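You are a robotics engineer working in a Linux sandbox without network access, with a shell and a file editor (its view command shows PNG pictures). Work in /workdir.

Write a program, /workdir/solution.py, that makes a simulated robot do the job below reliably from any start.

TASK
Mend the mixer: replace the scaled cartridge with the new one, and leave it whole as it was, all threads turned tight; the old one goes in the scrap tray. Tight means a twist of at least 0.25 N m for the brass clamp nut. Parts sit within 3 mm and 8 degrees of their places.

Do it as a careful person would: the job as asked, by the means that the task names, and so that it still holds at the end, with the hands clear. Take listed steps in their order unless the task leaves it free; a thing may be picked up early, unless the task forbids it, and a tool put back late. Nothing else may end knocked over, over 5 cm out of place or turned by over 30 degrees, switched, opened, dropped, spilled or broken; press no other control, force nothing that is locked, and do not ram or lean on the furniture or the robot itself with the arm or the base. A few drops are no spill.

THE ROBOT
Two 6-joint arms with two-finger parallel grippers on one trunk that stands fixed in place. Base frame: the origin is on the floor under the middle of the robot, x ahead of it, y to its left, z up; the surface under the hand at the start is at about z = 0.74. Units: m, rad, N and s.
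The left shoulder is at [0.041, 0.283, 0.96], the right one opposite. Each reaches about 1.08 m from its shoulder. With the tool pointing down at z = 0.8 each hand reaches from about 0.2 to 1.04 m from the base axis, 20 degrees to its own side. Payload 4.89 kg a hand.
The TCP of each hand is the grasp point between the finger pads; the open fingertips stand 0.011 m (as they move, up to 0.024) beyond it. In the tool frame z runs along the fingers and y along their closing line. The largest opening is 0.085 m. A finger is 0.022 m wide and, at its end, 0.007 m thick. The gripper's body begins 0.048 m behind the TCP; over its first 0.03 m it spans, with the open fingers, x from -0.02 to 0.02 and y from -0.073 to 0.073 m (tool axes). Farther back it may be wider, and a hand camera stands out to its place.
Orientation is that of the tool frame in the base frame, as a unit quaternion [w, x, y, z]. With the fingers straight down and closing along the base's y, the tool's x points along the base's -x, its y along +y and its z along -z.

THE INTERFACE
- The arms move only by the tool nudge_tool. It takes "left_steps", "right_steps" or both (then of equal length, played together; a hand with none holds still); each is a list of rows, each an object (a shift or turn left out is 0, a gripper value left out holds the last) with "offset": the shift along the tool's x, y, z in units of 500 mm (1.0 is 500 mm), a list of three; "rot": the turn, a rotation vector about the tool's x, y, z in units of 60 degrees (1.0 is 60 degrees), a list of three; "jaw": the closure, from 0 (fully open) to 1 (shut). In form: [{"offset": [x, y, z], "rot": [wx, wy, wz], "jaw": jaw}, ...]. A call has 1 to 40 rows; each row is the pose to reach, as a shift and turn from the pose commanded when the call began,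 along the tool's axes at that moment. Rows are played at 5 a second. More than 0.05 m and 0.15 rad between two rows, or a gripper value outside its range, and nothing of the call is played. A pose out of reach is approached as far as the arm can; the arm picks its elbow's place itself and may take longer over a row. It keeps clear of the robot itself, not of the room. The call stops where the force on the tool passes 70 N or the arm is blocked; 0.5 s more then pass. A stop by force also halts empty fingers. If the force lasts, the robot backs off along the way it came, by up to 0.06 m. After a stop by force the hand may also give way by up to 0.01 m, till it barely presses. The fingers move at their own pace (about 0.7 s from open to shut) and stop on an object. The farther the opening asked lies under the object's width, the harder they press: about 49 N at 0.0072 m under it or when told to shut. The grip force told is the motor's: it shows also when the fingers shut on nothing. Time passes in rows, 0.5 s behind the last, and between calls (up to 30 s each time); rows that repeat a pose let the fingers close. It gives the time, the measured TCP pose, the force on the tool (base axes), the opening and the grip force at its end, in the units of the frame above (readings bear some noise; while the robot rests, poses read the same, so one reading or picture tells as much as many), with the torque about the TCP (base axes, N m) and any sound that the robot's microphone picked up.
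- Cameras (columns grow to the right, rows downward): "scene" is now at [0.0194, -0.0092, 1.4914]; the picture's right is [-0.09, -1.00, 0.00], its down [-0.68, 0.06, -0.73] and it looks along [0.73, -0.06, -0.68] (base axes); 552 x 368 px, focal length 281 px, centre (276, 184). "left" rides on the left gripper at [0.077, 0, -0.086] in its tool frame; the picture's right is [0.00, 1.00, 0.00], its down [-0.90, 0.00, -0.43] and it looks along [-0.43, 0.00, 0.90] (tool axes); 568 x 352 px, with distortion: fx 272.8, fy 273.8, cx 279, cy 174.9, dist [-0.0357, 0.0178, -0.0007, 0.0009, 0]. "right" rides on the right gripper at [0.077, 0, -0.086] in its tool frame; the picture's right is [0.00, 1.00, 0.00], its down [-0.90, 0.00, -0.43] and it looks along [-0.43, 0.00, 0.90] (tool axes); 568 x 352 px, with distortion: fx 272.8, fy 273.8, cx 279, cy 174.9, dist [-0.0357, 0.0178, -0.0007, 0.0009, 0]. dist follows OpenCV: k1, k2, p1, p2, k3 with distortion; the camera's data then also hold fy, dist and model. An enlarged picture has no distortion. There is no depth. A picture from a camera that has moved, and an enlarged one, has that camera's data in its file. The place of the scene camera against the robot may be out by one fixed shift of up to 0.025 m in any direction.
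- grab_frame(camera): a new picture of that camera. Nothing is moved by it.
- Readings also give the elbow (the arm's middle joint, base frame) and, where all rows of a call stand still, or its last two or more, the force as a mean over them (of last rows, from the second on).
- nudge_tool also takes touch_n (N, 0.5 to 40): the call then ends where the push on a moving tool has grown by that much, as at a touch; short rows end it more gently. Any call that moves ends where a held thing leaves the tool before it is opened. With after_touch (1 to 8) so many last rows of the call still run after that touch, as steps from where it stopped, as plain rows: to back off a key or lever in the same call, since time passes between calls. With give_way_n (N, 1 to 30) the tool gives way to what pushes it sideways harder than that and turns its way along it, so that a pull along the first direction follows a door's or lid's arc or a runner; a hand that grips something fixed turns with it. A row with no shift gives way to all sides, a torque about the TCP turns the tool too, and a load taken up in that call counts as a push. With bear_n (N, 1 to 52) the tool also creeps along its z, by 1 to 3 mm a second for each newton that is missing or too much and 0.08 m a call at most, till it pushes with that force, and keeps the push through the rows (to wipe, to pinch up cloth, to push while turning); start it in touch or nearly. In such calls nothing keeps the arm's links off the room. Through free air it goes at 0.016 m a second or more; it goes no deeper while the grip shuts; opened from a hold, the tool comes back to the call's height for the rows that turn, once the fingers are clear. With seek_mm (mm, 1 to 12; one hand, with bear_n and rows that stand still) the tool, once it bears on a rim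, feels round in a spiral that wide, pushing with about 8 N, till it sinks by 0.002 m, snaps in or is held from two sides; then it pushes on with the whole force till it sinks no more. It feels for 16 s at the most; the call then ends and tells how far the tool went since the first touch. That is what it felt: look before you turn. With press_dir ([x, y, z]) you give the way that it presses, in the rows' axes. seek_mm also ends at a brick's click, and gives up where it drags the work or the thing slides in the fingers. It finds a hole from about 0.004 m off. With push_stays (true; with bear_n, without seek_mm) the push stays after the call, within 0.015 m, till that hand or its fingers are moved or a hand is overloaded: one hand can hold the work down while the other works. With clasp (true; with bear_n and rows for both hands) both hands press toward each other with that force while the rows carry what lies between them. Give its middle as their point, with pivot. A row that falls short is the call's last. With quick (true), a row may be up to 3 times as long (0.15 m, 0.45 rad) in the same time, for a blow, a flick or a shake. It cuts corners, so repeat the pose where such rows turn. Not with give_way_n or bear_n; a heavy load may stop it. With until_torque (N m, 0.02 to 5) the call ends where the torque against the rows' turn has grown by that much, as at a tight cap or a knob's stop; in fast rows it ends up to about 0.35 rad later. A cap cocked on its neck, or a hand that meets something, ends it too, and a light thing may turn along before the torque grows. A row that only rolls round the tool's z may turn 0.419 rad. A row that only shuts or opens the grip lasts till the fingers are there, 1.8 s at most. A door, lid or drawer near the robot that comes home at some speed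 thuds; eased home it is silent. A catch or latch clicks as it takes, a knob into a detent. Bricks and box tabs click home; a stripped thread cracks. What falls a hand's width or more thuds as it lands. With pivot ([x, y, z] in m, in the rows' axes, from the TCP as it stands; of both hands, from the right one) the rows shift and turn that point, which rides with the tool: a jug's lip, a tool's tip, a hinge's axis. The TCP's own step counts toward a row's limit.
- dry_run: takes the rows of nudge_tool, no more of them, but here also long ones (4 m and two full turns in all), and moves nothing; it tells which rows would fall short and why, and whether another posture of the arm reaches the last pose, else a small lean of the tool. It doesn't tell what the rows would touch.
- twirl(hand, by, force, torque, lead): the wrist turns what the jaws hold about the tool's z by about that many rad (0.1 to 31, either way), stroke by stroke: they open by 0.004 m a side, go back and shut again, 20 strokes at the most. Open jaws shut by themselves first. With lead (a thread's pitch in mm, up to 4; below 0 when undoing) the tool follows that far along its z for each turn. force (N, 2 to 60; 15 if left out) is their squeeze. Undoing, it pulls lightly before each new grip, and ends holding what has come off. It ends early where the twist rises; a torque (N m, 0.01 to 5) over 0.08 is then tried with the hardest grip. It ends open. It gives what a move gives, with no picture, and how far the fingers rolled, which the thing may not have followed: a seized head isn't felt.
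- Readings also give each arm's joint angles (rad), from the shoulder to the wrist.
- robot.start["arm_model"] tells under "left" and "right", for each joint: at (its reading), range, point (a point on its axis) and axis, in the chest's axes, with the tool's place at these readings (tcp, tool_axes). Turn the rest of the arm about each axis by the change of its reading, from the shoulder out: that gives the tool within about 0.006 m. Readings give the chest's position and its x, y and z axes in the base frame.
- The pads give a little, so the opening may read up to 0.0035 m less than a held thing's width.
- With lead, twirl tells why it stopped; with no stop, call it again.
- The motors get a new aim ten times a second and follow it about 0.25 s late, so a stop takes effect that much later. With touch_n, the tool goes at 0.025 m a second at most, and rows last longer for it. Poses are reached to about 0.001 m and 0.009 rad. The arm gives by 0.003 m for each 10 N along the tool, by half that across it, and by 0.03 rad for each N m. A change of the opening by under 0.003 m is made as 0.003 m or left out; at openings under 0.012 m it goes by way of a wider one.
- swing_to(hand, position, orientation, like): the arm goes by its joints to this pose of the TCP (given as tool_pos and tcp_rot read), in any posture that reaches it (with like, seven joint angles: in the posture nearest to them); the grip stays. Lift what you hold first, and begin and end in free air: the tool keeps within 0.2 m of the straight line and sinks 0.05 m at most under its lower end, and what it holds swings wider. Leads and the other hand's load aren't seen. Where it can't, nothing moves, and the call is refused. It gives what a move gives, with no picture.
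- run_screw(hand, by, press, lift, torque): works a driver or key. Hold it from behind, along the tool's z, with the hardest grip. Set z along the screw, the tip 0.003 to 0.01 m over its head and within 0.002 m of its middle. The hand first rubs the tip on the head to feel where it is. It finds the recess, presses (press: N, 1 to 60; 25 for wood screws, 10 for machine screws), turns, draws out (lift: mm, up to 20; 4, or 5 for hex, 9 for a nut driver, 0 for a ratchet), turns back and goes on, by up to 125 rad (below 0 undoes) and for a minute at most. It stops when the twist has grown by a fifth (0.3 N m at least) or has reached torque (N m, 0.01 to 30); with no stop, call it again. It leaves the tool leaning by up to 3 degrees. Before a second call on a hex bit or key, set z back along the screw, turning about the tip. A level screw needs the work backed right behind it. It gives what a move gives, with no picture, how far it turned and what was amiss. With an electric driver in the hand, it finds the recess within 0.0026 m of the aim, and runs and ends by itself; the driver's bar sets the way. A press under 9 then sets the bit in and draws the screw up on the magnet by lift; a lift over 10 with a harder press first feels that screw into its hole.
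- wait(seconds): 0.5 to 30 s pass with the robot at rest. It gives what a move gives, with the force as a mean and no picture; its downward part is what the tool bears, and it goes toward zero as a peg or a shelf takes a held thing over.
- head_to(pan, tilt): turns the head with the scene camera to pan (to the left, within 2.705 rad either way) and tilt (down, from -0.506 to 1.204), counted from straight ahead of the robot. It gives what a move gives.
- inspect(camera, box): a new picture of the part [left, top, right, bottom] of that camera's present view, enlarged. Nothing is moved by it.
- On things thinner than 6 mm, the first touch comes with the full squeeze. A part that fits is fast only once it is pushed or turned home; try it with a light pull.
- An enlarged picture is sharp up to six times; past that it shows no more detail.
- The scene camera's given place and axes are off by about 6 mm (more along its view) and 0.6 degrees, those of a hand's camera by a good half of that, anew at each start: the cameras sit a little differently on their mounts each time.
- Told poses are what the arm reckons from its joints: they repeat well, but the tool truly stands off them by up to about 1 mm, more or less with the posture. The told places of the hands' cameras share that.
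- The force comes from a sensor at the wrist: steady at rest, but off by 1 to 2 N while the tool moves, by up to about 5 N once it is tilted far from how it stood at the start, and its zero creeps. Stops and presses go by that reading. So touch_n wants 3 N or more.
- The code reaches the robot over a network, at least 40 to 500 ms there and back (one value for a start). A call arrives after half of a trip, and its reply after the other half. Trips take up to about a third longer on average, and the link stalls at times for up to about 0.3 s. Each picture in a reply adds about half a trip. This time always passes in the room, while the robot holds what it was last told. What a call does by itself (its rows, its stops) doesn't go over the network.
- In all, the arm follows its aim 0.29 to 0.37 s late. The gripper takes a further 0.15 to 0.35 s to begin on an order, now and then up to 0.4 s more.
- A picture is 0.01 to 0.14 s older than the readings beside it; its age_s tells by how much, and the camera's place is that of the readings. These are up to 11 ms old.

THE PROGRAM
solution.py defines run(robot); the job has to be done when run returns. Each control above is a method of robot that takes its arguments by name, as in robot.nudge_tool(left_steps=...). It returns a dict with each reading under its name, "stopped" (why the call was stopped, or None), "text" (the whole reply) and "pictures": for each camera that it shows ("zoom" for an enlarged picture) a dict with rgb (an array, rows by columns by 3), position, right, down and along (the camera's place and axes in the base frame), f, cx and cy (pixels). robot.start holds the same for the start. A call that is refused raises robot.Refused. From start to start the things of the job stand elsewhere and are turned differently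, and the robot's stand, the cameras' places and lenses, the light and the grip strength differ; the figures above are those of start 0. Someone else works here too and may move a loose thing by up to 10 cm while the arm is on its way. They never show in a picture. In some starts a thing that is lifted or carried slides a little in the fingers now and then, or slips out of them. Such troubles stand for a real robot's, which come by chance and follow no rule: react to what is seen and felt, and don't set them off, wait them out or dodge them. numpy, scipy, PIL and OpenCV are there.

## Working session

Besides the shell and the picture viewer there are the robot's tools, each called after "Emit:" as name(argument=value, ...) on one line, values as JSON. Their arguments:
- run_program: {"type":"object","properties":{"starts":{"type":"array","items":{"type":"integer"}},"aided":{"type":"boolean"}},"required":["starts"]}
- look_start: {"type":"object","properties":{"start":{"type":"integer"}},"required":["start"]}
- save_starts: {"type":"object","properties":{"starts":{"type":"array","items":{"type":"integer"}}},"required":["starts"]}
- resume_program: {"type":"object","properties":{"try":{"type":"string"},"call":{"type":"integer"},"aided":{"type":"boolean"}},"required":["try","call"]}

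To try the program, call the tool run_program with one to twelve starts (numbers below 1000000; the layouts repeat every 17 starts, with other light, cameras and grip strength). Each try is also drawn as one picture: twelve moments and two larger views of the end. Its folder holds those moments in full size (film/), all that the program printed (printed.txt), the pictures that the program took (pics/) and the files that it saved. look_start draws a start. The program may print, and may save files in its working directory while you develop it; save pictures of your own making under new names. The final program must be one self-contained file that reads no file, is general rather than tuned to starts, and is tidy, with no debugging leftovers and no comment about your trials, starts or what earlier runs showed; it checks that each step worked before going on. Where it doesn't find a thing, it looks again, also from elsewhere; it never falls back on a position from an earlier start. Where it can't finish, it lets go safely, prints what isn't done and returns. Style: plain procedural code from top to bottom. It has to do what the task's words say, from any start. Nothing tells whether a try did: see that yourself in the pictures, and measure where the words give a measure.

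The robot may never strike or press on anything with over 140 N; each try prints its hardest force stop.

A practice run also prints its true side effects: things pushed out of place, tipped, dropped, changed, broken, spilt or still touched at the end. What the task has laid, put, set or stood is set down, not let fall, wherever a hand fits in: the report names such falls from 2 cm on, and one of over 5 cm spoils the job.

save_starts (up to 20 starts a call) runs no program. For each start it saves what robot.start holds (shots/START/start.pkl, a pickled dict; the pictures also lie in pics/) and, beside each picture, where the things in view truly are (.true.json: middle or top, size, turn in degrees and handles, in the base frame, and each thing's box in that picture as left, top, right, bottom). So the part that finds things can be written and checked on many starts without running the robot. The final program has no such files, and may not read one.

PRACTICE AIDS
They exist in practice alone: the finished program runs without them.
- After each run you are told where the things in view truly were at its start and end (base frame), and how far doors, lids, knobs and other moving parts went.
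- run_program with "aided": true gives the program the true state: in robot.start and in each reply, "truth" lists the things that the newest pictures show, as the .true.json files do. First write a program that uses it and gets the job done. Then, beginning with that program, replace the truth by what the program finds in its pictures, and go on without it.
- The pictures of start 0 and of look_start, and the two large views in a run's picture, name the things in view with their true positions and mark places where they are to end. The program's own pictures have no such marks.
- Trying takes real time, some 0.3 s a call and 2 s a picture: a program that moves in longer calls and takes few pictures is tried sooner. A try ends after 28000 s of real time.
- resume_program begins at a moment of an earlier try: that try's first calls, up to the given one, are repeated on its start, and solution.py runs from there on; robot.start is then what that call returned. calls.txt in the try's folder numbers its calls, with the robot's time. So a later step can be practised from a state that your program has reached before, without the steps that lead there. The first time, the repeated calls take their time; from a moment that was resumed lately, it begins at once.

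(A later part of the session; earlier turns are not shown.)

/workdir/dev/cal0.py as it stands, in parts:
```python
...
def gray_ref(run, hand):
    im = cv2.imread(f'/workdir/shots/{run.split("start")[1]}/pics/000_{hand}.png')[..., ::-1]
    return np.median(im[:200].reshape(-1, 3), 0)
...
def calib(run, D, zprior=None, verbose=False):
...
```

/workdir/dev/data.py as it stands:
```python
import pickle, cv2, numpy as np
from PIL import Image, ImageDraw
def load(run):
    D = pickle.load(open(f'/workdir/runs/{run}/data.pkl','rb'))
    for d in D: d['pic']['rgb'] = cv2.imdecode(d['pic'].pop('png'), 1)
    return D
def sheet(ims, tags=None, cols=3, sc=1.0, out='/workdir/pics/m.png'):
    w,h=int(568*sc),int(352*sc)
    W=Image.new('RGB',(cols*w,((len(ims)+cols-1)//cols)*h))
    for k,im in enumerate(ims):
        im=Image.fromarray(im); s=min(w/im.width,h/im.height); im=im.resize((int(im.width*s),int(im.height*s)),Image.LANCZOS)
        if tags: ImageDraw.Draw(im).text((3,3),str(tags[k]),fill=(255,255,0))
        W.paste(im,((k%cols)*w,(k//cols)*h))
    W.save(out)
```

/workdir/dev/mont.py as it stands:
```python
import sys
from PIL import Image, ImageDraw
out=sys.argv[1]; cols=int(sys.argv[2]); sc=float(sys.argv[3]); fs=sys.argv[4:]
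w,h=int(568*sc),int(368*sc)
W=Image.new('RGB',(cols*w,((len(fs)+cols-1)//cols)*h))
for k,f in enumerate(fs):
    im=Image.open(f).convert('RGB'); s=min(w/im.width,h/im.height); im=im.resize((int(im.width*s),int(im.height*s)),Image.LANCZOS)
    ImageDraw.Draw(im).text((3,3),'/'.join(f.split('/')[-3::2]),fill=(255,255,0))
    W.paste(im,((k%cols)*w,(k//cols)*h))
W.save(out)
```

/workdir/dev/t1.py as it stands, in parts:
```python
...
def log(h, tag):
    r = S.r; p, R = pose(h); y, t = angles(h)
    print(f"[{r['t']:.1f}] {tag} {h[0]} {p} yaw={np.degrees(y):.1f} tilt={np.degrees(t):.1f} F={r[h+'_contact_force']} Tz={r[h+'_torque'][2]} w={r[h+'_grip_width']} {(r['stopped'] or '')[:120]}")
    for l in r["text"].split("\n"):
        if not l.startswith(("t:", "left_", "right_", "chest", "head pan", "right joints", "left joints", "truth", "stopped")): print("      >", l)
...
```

View /workdir/pics/m.png

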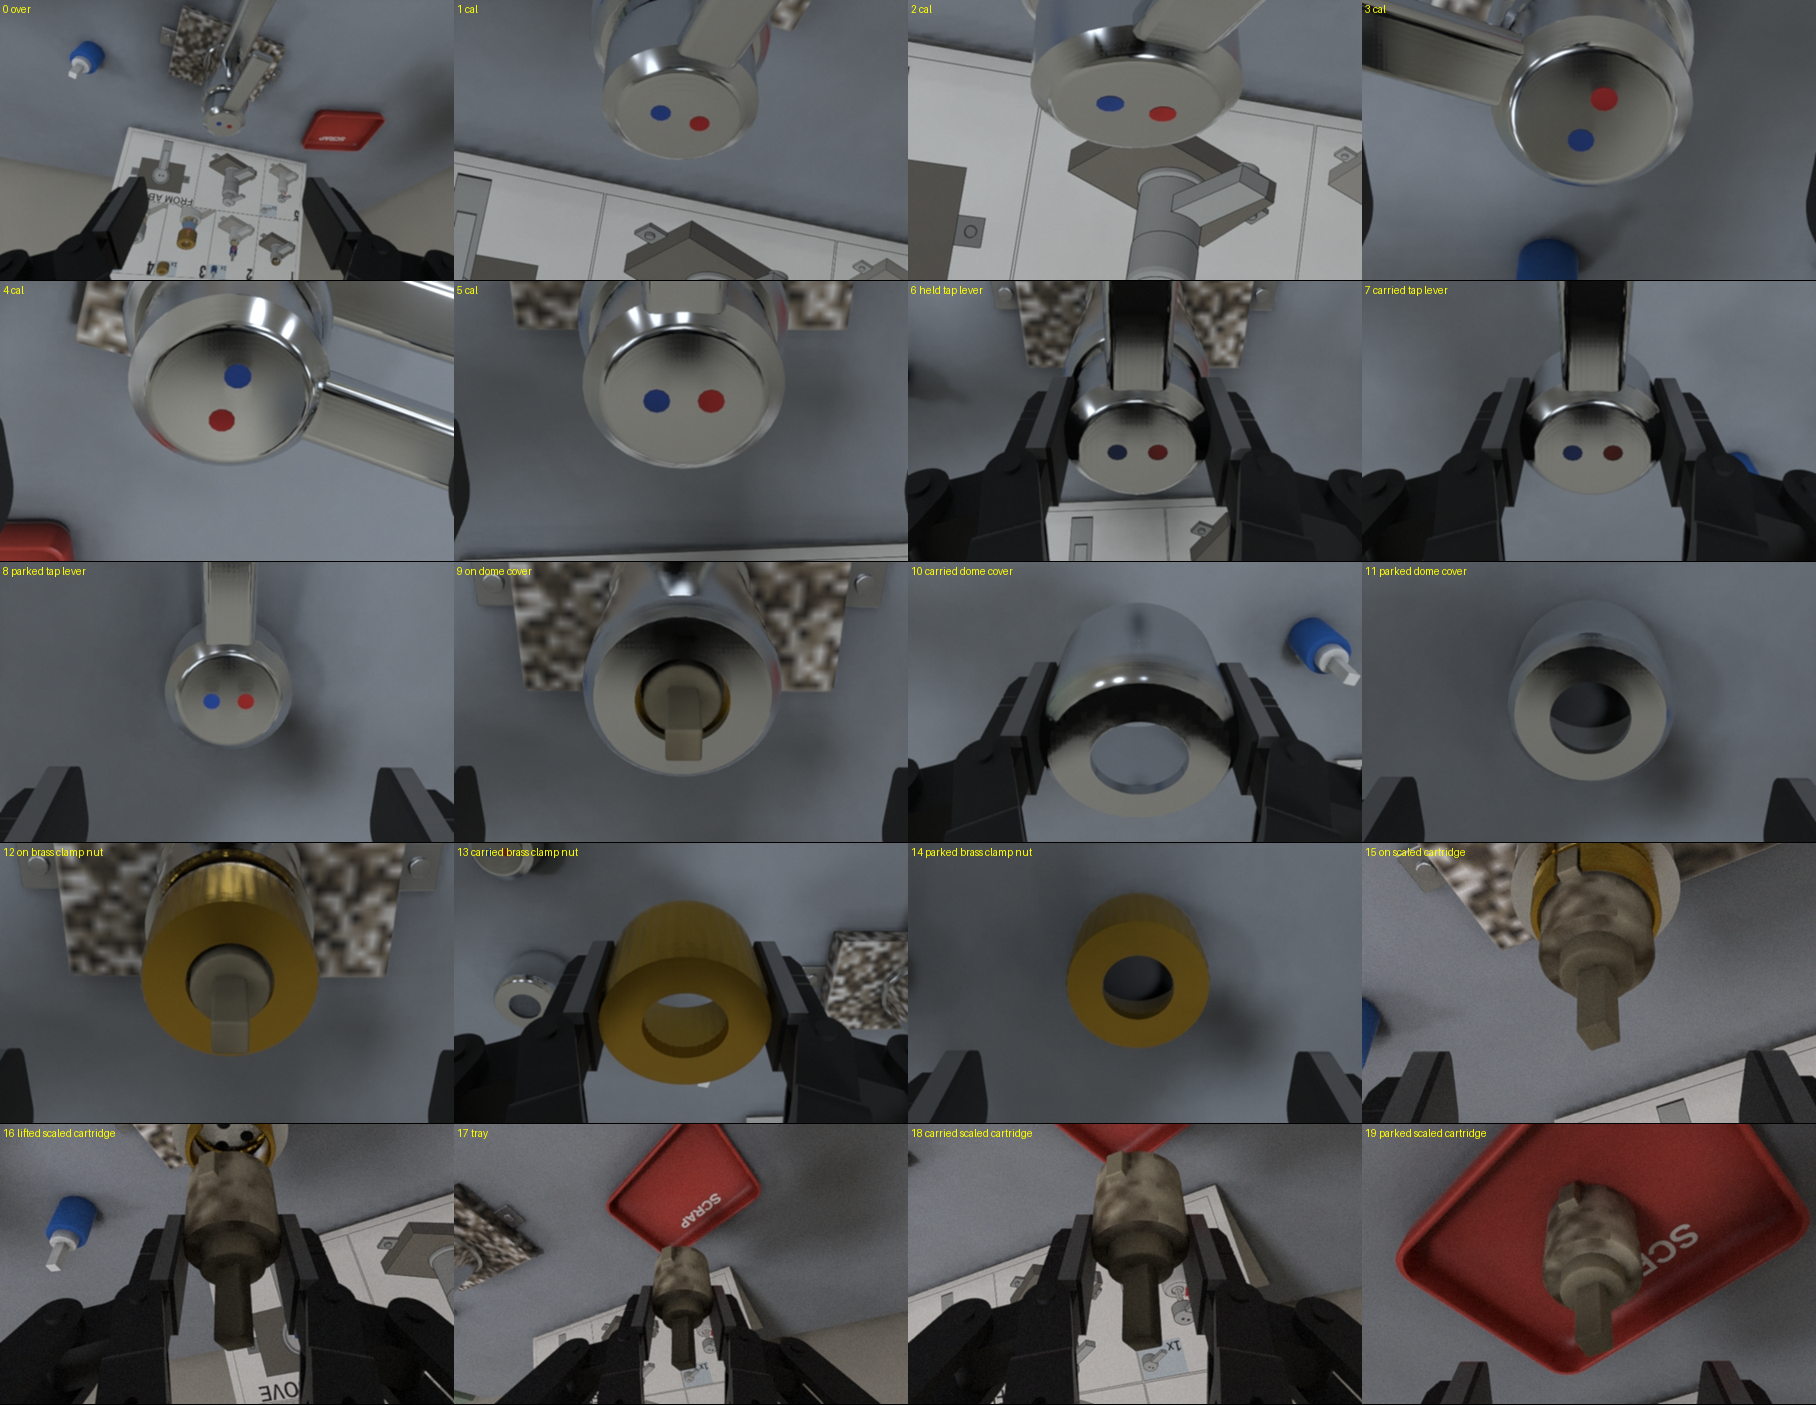

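View /workdir/pics/m2.png

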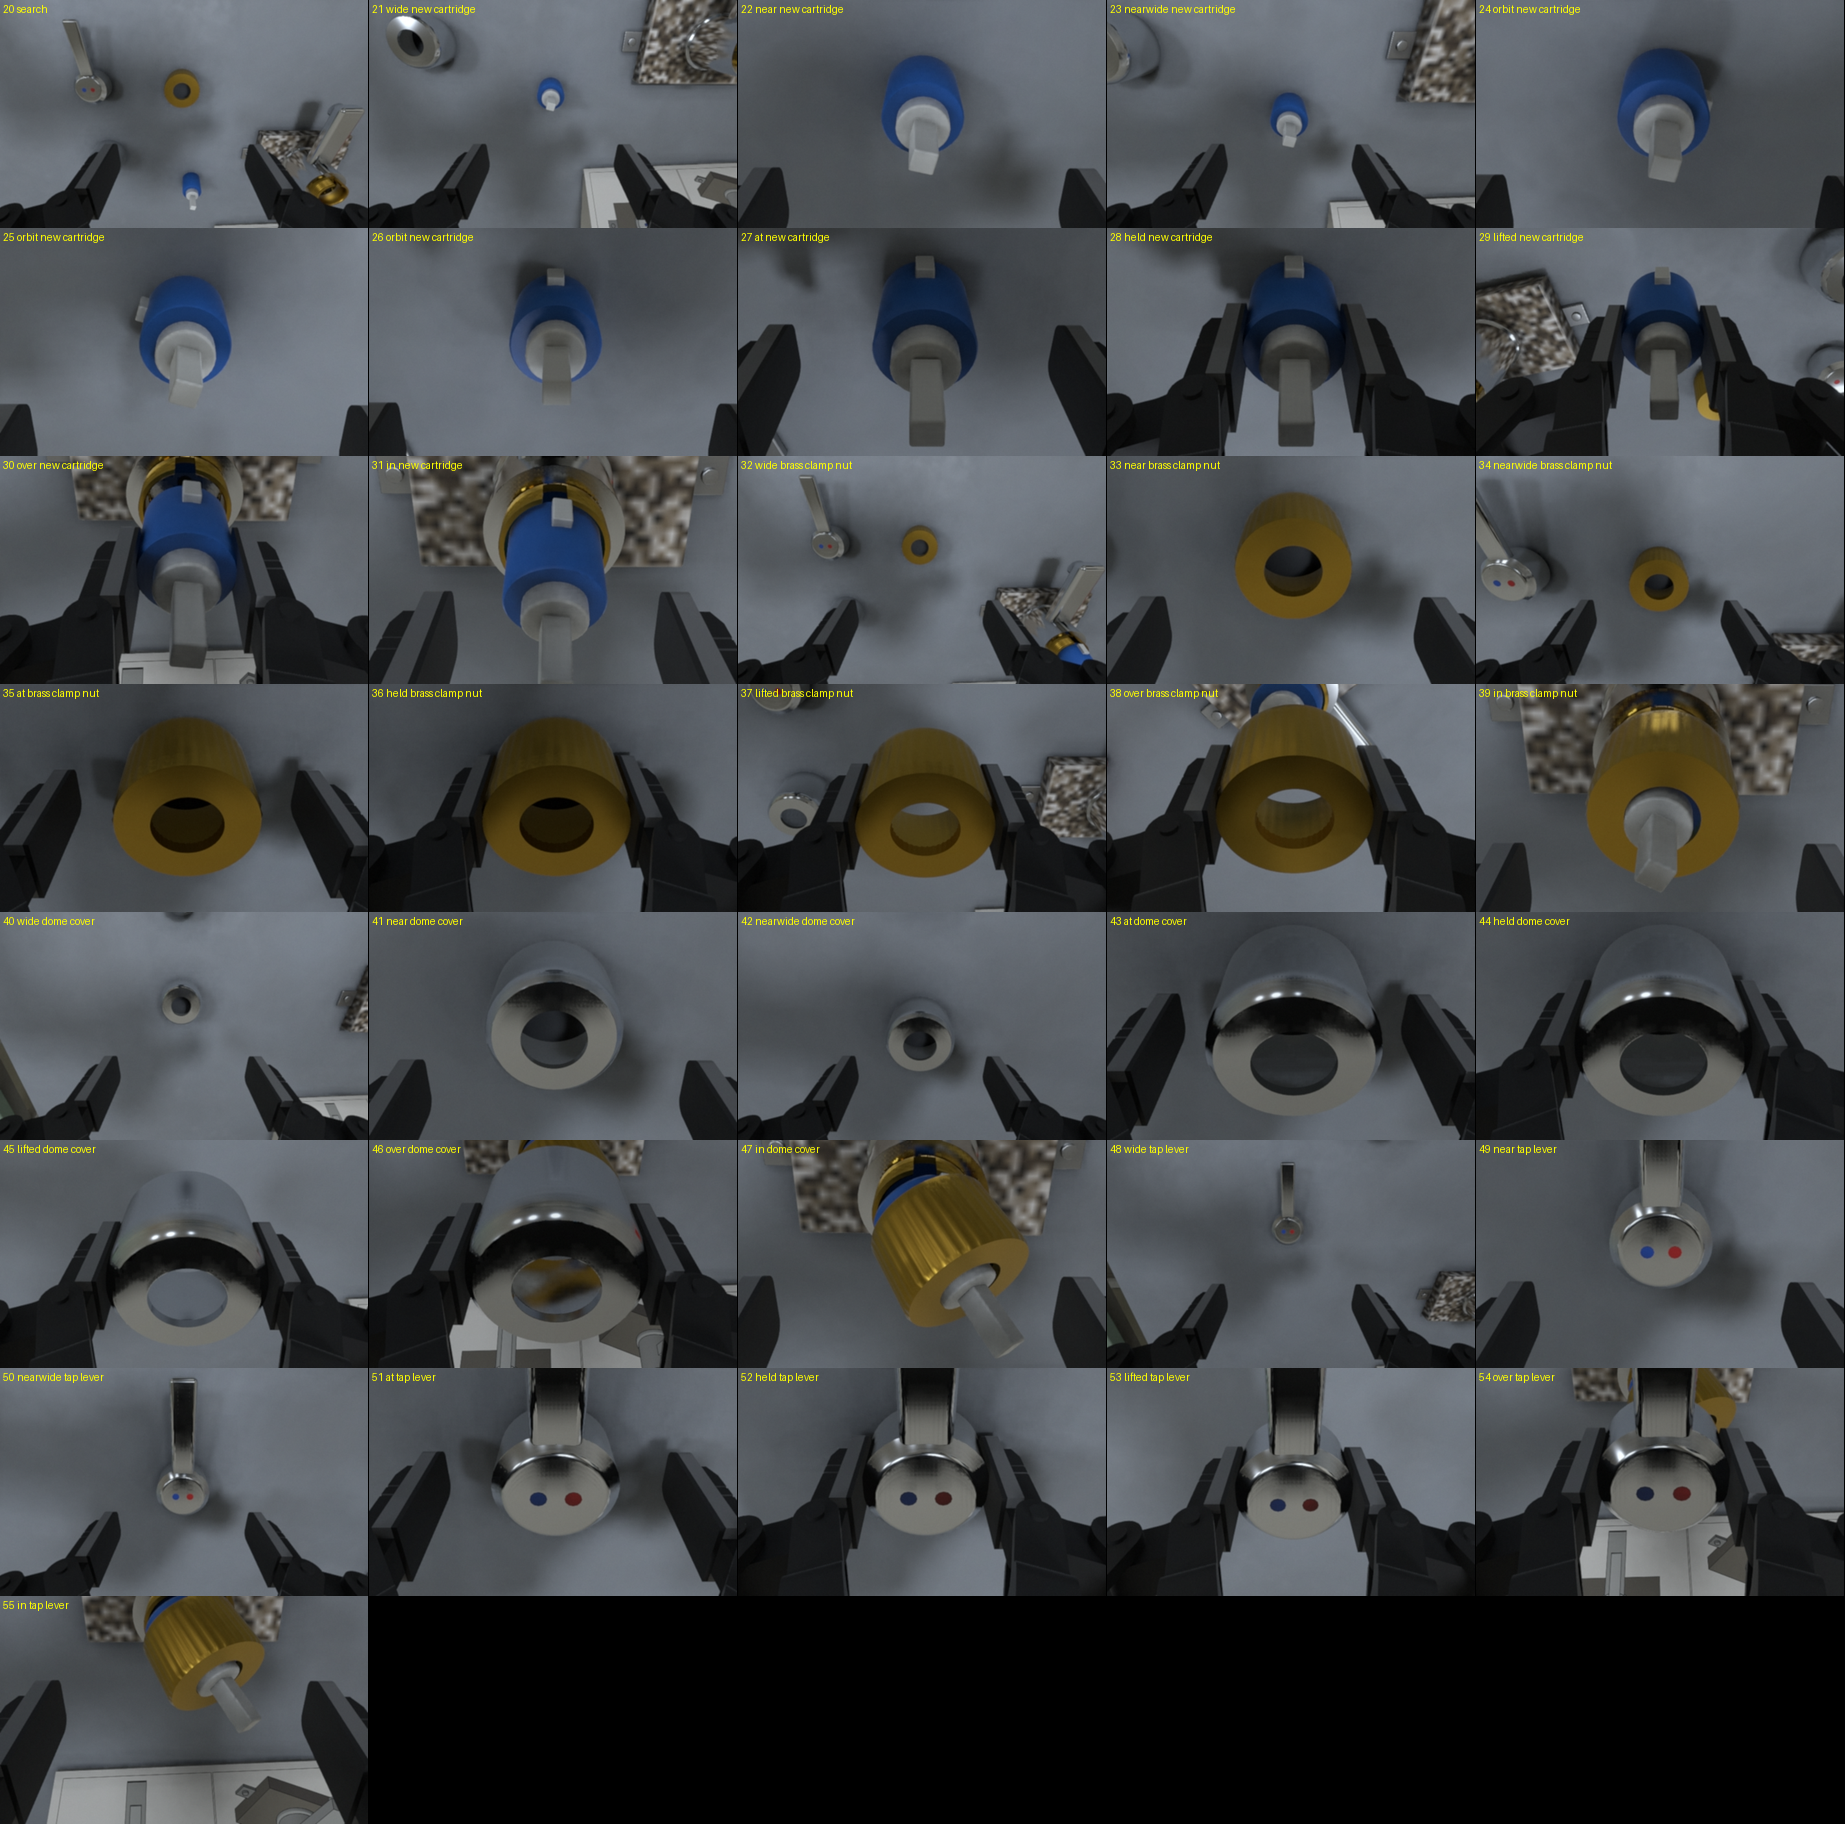

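```bash
cd /workdir/dev; python mont.py /workdir/pics/m.png 4 0.8 $(for i in 0 1 2 3 4 5 6 7 8 9 10 11 12 13 14 15; do echo ../shots/$i/pics/000_scene.png; done); python - <<'E'
import pickle,json
s=pickle.load(open('/workdir/shots/0/start.pkl','rb'))
print(s.keys()); print({k:v for k,v in s['pictures']['right'].items() if k!='rgb'}); print(s['arm_model']['right'])
for o in json.load(open('/workdir/shots/0/pics/000_scene.true.json')): print(o)
E
```

```text
dict_keys(['stopped', 'text', 't', 'left_tool_pos', 'left_tcp_rot', 'left_contact_force', 'left_torque', 'left_grip_width', 'left_grasp_force', 'left_joint angles', 'left_elbow', 'right_tool_pos', 'right_tcp_rot', 'right_contact_force', 'right_torque', 'right_grip_width', 'right_grasp_force', 'right_joint angles', 'right_elbow', 'chest position', 'chest axes', 'head pan, tilt', 'pictures', 'arm_model'])
{'position': array([ 0.5354, -0.3752,  1.2254]), 'right': array([-0.0022,  1.    , -0.0025]), 'down': array([0.9022, 0.0031, 0.4313]), 'along': array([ 0.4313, -0.0013, -0.9022]), 'f': 272.8, 'cx': 279.0, 'cy': 174.9, 'fy': 273.8, 'dist': array([-0.0357,  0.0178, -0.0007,  0.0009,  0.    ]), 'model': 'radial', 'age_s': 0.049}
{'at': [-0.16109, 0.11048, 0.0, 1.4652, 1.57708, 1.57184, -0.16476], 'range': [[-2.96706, 2.96706], [-1.65806, 1.95477], [0.0, 0.0], [0.03491, 2.86234], [-1.15192, 4.76475], [-2.96706, 2.96706], [-3.05433, 3.05433]], 'point': [[0.06, -0.42, 0.0], [0.0821, -0.2838, 0.0], [0.0821, -0.2838, 0.0], [0.1074, -0.4206, 0.4224], [0.4943, -0.4835, 0.4205], [0.5147, -0.3581, 0.4205], [0.6135, -0.3743, 0.3207]], 'axis': [[0.0, 0.0, 1.0], [0.1604, 0.987, 0.0], [0.0, 0.0, 0.0], [0.1604, 0.987, 0.0], [-0.1604, -0.987, 0.0], [-0.987, 0.1604, -0.0014], [0.0012, -0.0013, -1.0]], 'slides': [False, False, False, False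, False, False, False], 'tcp': [0.6137, -0.3745, 0.1786], 'tool_axes': [[-1.0, -0.0036, -0.0012], [-0.0036, 1.0, -0.0013], [0.0012, -0.0013, -1.0]]}
time_s
things
```

View /workdir/pics/m.png

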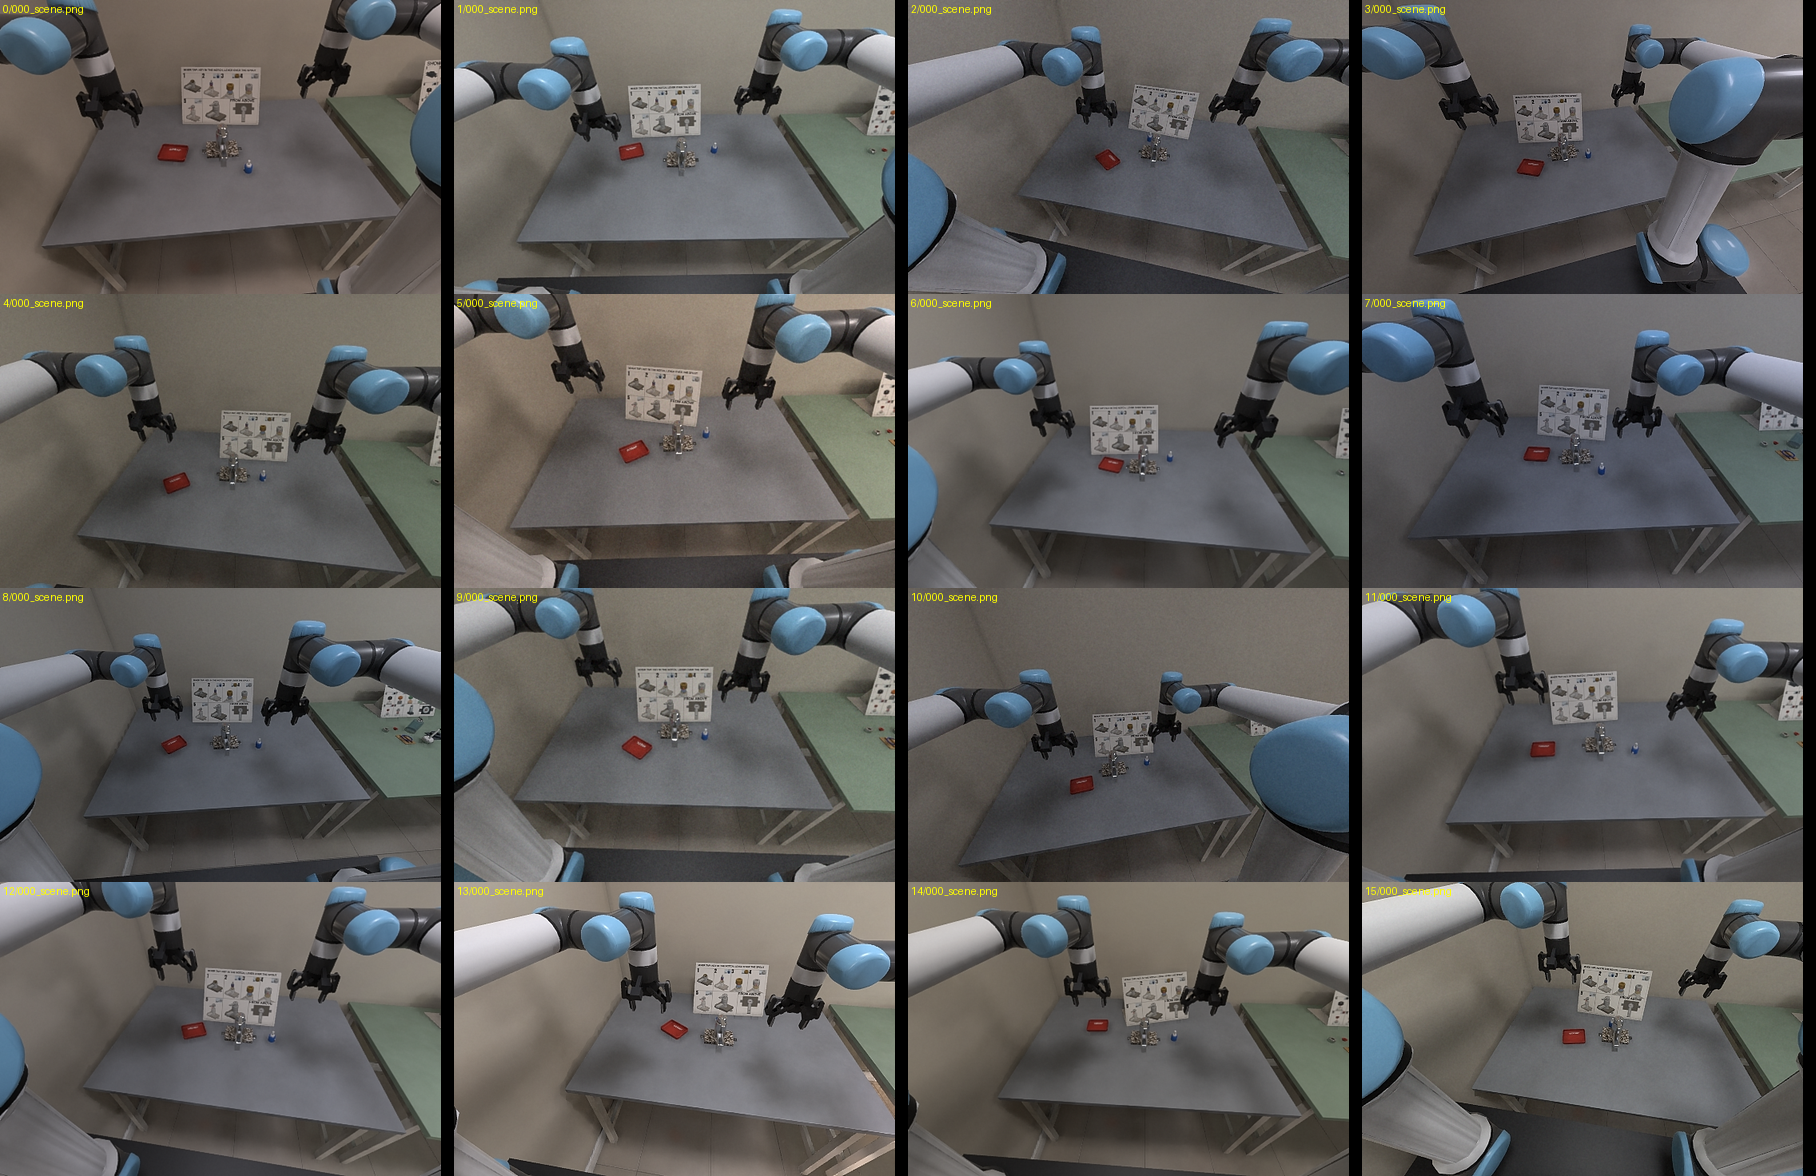

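```bash
cd /workdir/dev; cat > p0_head.py <<'E'
"""Replace the scaled cartridge of a mixer tap.

The right hand strips the mixer (lever, dome, nut) and builds it up again; the left hand
carries the old cartridge to the scrap tray.  Things are found by fitting their outlines
to the pictures of the hand cameras.  Poses are 4 x 4 matrices in the base frame.  A part's
frame has its origin in the middle of its underside, z up its axis, and its key or handle
toward -x.
"""
import cv2
import numpy as np
from scipy.optimize import least_squares
from scipy.spatial.transform import Rotation
from scipy.stats import theilslopes

TABLE = 0.74
UP = np.array([0.0, 0.0, 1.0])
SHOULDER = {"left": np.array([0.06, 0.42, 0.96]), "right": np.array([0.06, -0.42, 0.96])}
LEVER, DOME, NUT, NEW, OLD = "lever", "dome cover", "clamp nut", "new cartridge", "old cartridge"

# Shapes in mm: a turned profile (radius, height) and bars (x0, x1, half width, z0, z1, rise at x0).
CARTRIDGE = ([(0, 0), (17.5, 0), (17.5, 34), (15, 36), (11.5, 36), (11.5, 44), (0, 44)],
             [(-5, 5, 5, 44, 66, 0), (-20.5, -17.2, 3, 2, 13, 0)])
SHAPES = {
    LEVER: ([(0, 0), (23, 0), (23, 24), (18, 28.5), (0, 28.5)], [(-88, -22, 9, 17, 25, 12)]),
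    DOME: ([(27, 0), (29, 0), (29, 38), (25, 42), (13.5, 42), (13.5, 39.5), (27, 38)], []),
    NUT: ([(21.5, 0), (25.4, 0), (25.4, 32), (12.5, 32), (12.5, 28), (21.5, 28)], []),
    NEW: CARTRIDGE,
    OLD: CARTRIDGE,
}
DOTS = np.array([[0, 0.006, 0.0285], [0, -0.006, 0.0285]])

world = {}

E
cat > p1_geom.py <<'E'

# ---------------------------------------------------------------- geometry

def wrap(angle):
    return (angle + np.pi) % (2 * np.pi) - np.pi


def direction(yaw):
    return np.array([np.cos(yaw), np.sin(yaw), 0.0])


def frame(position, yaw=0.0, pitch=0.0, spin=0.0):
    pose = np.eye(4)
    pose[:3, :3] = Rotation.from_euler("ZYZ", [yaw, pitch, spin]).as_matrix()
    pose[:3, 3] = position
    return pose


def carry_over(pose, points):
    return np.asarray(points) @ pose[:3, :3].T + pose[:3, 3]


def shifted(pose, offset):
    return frame(offset) @ pose


def twisted(pose, point, twist):
    """The pose shifted by twist[:3] and turned by the rotation vector twist[3:] about a point."""
    motion = np.eye(4)
    motion[:3, :3] = Rotation.from_rotvec(twist[3:]).as_matrix()
    motion[:3, 3] = point - motion[:3, :3] @ point + twist[:3]
    return motion @ pose


def yaw_of(pose):
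    return np.arctan2(-pose[0, 1], pose[1, 1])


def lean_of(pose):
    return np.arccos(np.clip(pose[2, 2], -1, 1))


def apart(a, b):
    return np.hypot(a[0] - b[0], a[1] - b[1])


# ---------------------------------------------------------------- part models

def build_model(profile, bars):
    """Edge points with tangents, straight walls and a solid cross-section of a part."""
    profile, bars = np.array(profile) / 1000, np.array(bars).reshape(-1, 6) / 1000
    points, tangents = [], []
    for radius, z in profile[profile[:, 0] > 0]:
        a = np.linspace(0, 2 * np.pi, int(radius * 2500), endpoint=False)
        points.append(np.c_[radius * np.cos(a), radius * np.sin(a), z + 0 * a])
        tangents.append(np.c_[-np.sin(a), np.cos(a), 0 * a])
    for x0, x1, half, z0, z1, rise in bars:
        corners = np.array([[x, y, z + rise * (x == x0)] for x in (x0, x1) for y in (-half, half) for z in (z0, z1)])
        for i, j in [(i, i | bit) for i in range(8) for bit in (1, 2, 4) if not i & bit]:
            edge = corners[j] - corners[i]
            count = max(2, int(np.linalg.norm(edge) ** 0.5 * 55))
            points.append(corners[i] + np.outer((np.arange(count) + 0.5) / count, edge))
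            tangents.append(np.tile(edge / np.linalg.norm(edge), (count, 1)))
    section = np.zeros((500, 500), np.uint8)
    both_sides = np.r_[profile, profile * [-1, 1]].reshape(2, -1, 2)
    for side in both_sides:
        cv2.fillPoly(section, [np.round(side * 5000 + [250, 20]).astype(np.int32)], 1)
    radius = profile[:, 0].max()
    wall = profile[profile[:, 0] == radius, 1]
    return dict(points=np.vstack(points), tangents=np.vstack(tangents), bars=bars, radius=radius,
                wall=np.arange(wall.min() + 0.001, wall.max(), 0.0025), height=profile[:, 1].max(),
                section=cv2.erode(section, np.ones((5, 5), np.uint8)) > 0)


MODELS = {name: build_model(*shape) for name, shape in SHAPES.items()}


def middle(name, pose):
    return carry_over(pose, UP * MODELS[name]["wall"].mean())


def outline(name, pose, eye):
    """The edge points of a part that are seen from the eye, and their tangents."""
    model = MODELS[name]
    eye = carry_over(np.linalg.inv(pose), eye)
    points, tangents = model["points"], model["tangents"]
    if np.hypot(*eye[:2]) > model["radius"]:
        spread = np.arccos(model["radius"] / np.hypot(*eye[:2]))
        for angle in np.arctan2(eye[1], eye[0]) + np.array([spread, -spread]):
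            points = np.r_[points, direction(angle) * model["radius"] + np.outer(model["wall"], UP)]
            tangents = np.r_[tangents, np.tile(UP, (len(model["wall"]), 1))]
    rays = (eye - points) / np.linalg.norm(eye - points, axis=1, keepdims=True)
    x, y, z = (points[:, None] + rays[:, None] * np.geomspace(0.001, 0.07, 36)[:, None]).T
    hidden = model["section"][np.clip(z * 5000 + 20.5, 0, 499).astype(int),
                              np.clip(np.hypot(x, y) * 5000 + 250.5, 0, 499).astype(int)]
    for x0, x1, half, z0, z1, rise in model["bars"]:
        level = z - rise * (x1 - x) / (x1 - x0)
        hidden |= np.minimum.reduce([x - x0, x1 - x, half - abs(y), level - z0, z1 - level]) > 0.0002
    seen = ~hidden.any(0)
    return carry_over(pose, points[seen]), tangents[seen] @ pose[:3, :3].T

E
cat > p2_vis.py <<'E'

# ---------------------------------------------------------------- pictures

def project(view, points):
    local = (np.asarray(points) - view["pose"][:3, 3]) @ view["pose"][:3, :3]
    return view["centre"] + view["f"] * local[..., :2] / np.maximum(local[..., 2:], 0.005)


def unproject(view, pixels, z):
    """Where the rays through these pixels meet the level z."""
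    flat = (np.asarray(pixels, float) - view["centre"]) / view["f"]
    rays = np.concatenate([flat, np.ones_like(flat[..., :1])], -1) @ view["pose"][:3, :3].T
    return view["pose"][:3, 3] + rays * (z - view["pose"][2, 3]) / np.minimum(rays[..., 2:], -0.02)


def sample(image, pixels):
    """Bilinear samples of an image; zero outside it."""
    grid = np.asarray(pixels, np.float32).reshape(len(pixels), -1, 2)
    return cv2.remap(image, grid, None, cv2.INTER_LINEAR).reshape(np.shape(pixels)[:-1] + image.shape[2:])


def camera_of(picture, correction):
    pose = np.eye(4)
    pose[:3, :3] = Rotation.from_matrix(np.c_[picture["right"], picture["down"], picture["along"]]).as_matrix()
    pose[:3, 3] = picture["position"]
    return dict(pose=pose @ twisted(np.eye(4), np.zeros(3), correction), f=picture["f"],
                centre=np.array([picture["cx"], picture["cy"]]))


def make_view(picture, grey, correction, tool, gap):
    """A picture with its camera, colours against the table's grey, edges, and what the fingers leave free."""
    view = camera_of(picture, correction)
    colour = np.log(cv2.GaussianBlur(picture["rgb"] * np.float32(1) / np.float32(grey), (0, 0), 1.0) + 0.1)
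    view["red"], view["blue"] = colour[..., 0] - colour[..., 1], colour[..., 2] - colour[..., 0]
    view["light"] = colour.mean(2)
    gx, gy = cv2.Sobel(colour, -1, 1, 0, scale=0.125), cv2.Sobel(colour, -1, 0, 1, scale=0.125)
    power = (gx ** 2 + gy ** 2).sum(2)
    view["edges"] = np.dstack([(gx ** 2 - gy ** 2).sum(2), (2 * gx * gy).sum(2)])
    view["floor"] = 10 * np.percentile(power, 30) + 1e-4
    view["ridges"] = view["edges"] / (power + view["floor"])[..., None]
    view["free"] = np.ones(power.shape, np.float32)
    for side in (-1, 1):
        for half, outer, near, far in ((0.012, 0.009, -0.03, 0.023), (0.02, 0.04, -0.085, -0.017)):
            box = [[x, side * (gap / 2 + y), z] for x in (-half, half) for y in (-0.0005, outer) for z in (near, far)]
            cv2.fillConvexPoly(view["free"], cv2.convexHull(project(view, carry_over(tool, box)).astype(np.int32)), 0)
    return view


def image_outline(view, name, pose):
    """The part's outline in the picture: its points, pixels, normals, and the share not hidden or cut off."""
    points, tangents = outline(name, pose, view["pose"][:3, 3])
    pixels = project(view, points)
    along = project(view, points + tangents * 1e-4) - pixels
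    normals = along[:, ::-1] * [1, -1] / (np.linalg.norm(along, axis=1, keepdims=True) + 1e-9)
    free = sample(view["free"], pixels) > 0.99
    return points[free], pixels[free], normals[free], free.mean()


def agreement(edges, pixels, normals):
    """How strongly edges run across the normals at these pixels (points by places by 2)."""
    doubled = np.c_[normals[:, 0] ** 2 - normals[:, 1] ** 2, 2 * normals[:, 0] * normals[:, 1]]
    return np.einsum("ijk,ik->ij", sample(edges, pixels), doubled)


def slide(view, name, pose, reach):
    """Slide the outline over the picture; gives the best score and the pose shifted level to that place."""
    _, pixels, normals, share = image_outline(view, name, pose)
    if share < 0.3:
        return -1.0, pose
    centre = middle(name, pose)
    span = reach * view["f"] / np.linalg.norm(centre - view["pose"][:3, 3])
    steps = np.linspace(-span, span, 2 * int(min(span / 2, 14)) + 3)
    shifts = np.dstack(np.meshgrid(steps, steps)).reshape(-1, 2)
    scores = agreement(view["ridges"], pixels[::2, None] + shifts, normals[::2]).mean(0)
    place = unproject(view, project(view, centre) + shifts[scores.argmax()], centre[2])
    return scores.max(), shifted(pose, place - centre)


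def refine(view, name, pose, freedom, axes):
    """Draw the outline onto the nearest edges; freedom is how far it may shift and turn along the axes."""
    start, pivot, twist = pose, middle(name, pose), np.zeros(6)
    basis = np.kron(np.eye(2), axes) * freedom
    for reach in (8, 6, 5, 4, 3, 3, 2, 2):
        points, pixels, normals, share = image_outline(view, name, pose)
        if share < 0.3:
            return -1.0, pose
        steps = np.arange(-reach - 1, reach + 1.1, 0.5)
        power = agreement(view["edges"], pixels[:, None] + normals[:, None] * steps[:, None], normals)
        strength = np.sqrt(np.maximum(power, 0) / view["floor"])
        peaks = (strength[:, 2:-2] >= np.maximum(strength[:, :-4], strength[:, 4:])) * strength[:, 2:-2]
        best = (np.sqrt(peaks) * np.exp(-0.7 * (steps[2:-2] / reach) ** 2)).argmax(1)
        rows = np.arange(len(best))
        before, top, after = (strength[rows, best + k] for k in (0, 2, 4))
        miss = steps[best + 2] + np.clip((after - before) / (4 * top - 2 * before - 2 * after + 1e-6), -1, 1)
        trust = peaks[rows, best] ** 2 / (peaks[rows, best] ** 2 + 2)
        motions = [basis[:3, k] + np.cross(basis[3:, k], points - pivot) for k in range(6)]
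        slopes = np.array([((project(view, points + m * 1e-3) - pixels) * normals).sum(1) for m in motions]).T * 1e3
        step = np.zeros(6)
        for scale in (reach, reach / 2, reach / 3):
            weight = 0.3 * trust / (1 + ((miss - slopes @ step) / scale) ** 2) ** 2
            step = np.linalg.solve(slopes.T * weight @ slopes + np.eye(6), slopes.T @ (weight * miss) - twist)
        twist += step
        pose = twisted(start, pivot, basis @ twist)
    return np.mean(trust * np.exp(-0.5 * (miss / 1.2) ** 2)), pose

E
cat > ev.py <<'E'
import sys, json
from data import load, sheet
import cal0, pickle, os
src = ''.join(open(f'/workdir/dev/{f}').read() for f in ('p0_head.py','p1_geom.py','p2_vis.py'))
exec(src)
np.set_printoptions(precision=2, suppress=True, linewidth=200)
NAMES = {'tap lever': LEVER, 'dome cover': DOME, 'brass clamp nut': NUT, 'new cartridge': NEW, 'scaled cartridge': OLD}
def true_pose(o):
    name = NAMES[o['name']]; a = np.radians(o['yaw'] - 90)
    c = np.array(o['centre']) - direction(a) * {LEVER: 0.0325, NEW: 0.0015, OLD: 0.0015}.get(name, 0); c[2] = o['foot_top_z'][0]
    return frame(c, a + np.pi)
def cases(run):
    D = load(run); x, ref = cal0.calib(run, D, 0.8915); refl = cal0.gray_ref(run, 'left')
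    for d in D:
        T = np.eye(4); T[:3, 3], T[:3, :3] = d['pose']; d['tool'] = T
        d['grey'], d['fix'] = (ref, x[:6]) if d['hand'] == 'right' else (refl, np.zeros(6))
        d['T'] = {NAMES[o['name']]: (true_pose(o), o) for o in d['truth'] if o['name'] in NAMES and 'centre' in o}
        d['name'] = next((v for k, v in NAMES.items() if d['tag'].endswith(k)), LEVER if d['tag'] == 'cal' else None); d['run'] = run
    return D
def view_of(d): return make_view(d['pic'], d['grey'], d['fix'], d['tool'], d['w'])
def draw(d, v, name, T, sc=1, im=None, col=(0, 255, 0)):
    if im is None:
        im = np.clip(d['pic']['rgb'] * (130 / d['grey']), 0, 255).astype('u1'); im[v['free'] == 0, 0] += 40
        im = cv2.resize(im, None, fx=sc, fy=sc, interpolation=cv2.INTER_CUBIC)
    for u in image_outline(v, name, T)[1]: cv2.circle(im, tuple(np.round((u + .5) * sc - .5).astype(int).tolist()), 1, col, -1)
    return im
E
python - <<'E'
from ev import *
D=cases('016_start3'); ims=[];tags=[]
for d in D:
    if d['tag'] in ('near tap lever','at tap lever','near dome cover','at dome cover','near brass clamp nut','at brass clamp nut','near new cartridge','at new cartridge','nearwide tap lever'):
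        v=view_of(d); T=d['T'][d['name']][0]; s,T2=refine(v,d['name'],T,np.array([.001,.001,.00001,1e-5,1e-5,.03]),np.eye(3))
        ims.append(draw(d,v,d['name'],T2,2)); tags.append(d['tag']+' %.2f'%s); print(d['tag'],s,(T2-T)[:3,3]*1e3)
sheet(ims,tags,3,1.15)
E
```

```text
near new cartridge 0.4175222505688494 [ 0.06  0.56 -0.  ]
at new cartridge 0.37613095435114496 [ 0.59 -0.36 -0.  ]
near brass clamp nut 0.4726565038609317 [ 0.49 -0.44 -0.  ]
at brass clamp nut 0.4249932218223267 [ 0.52 -0.11 -0.  ]
near dome cover 0.3738082361788561 [ 0.36  0.17 -0.  ]
at dome cover 0.3453084392353944 [ 0.45  0.54 -0.  ]
```

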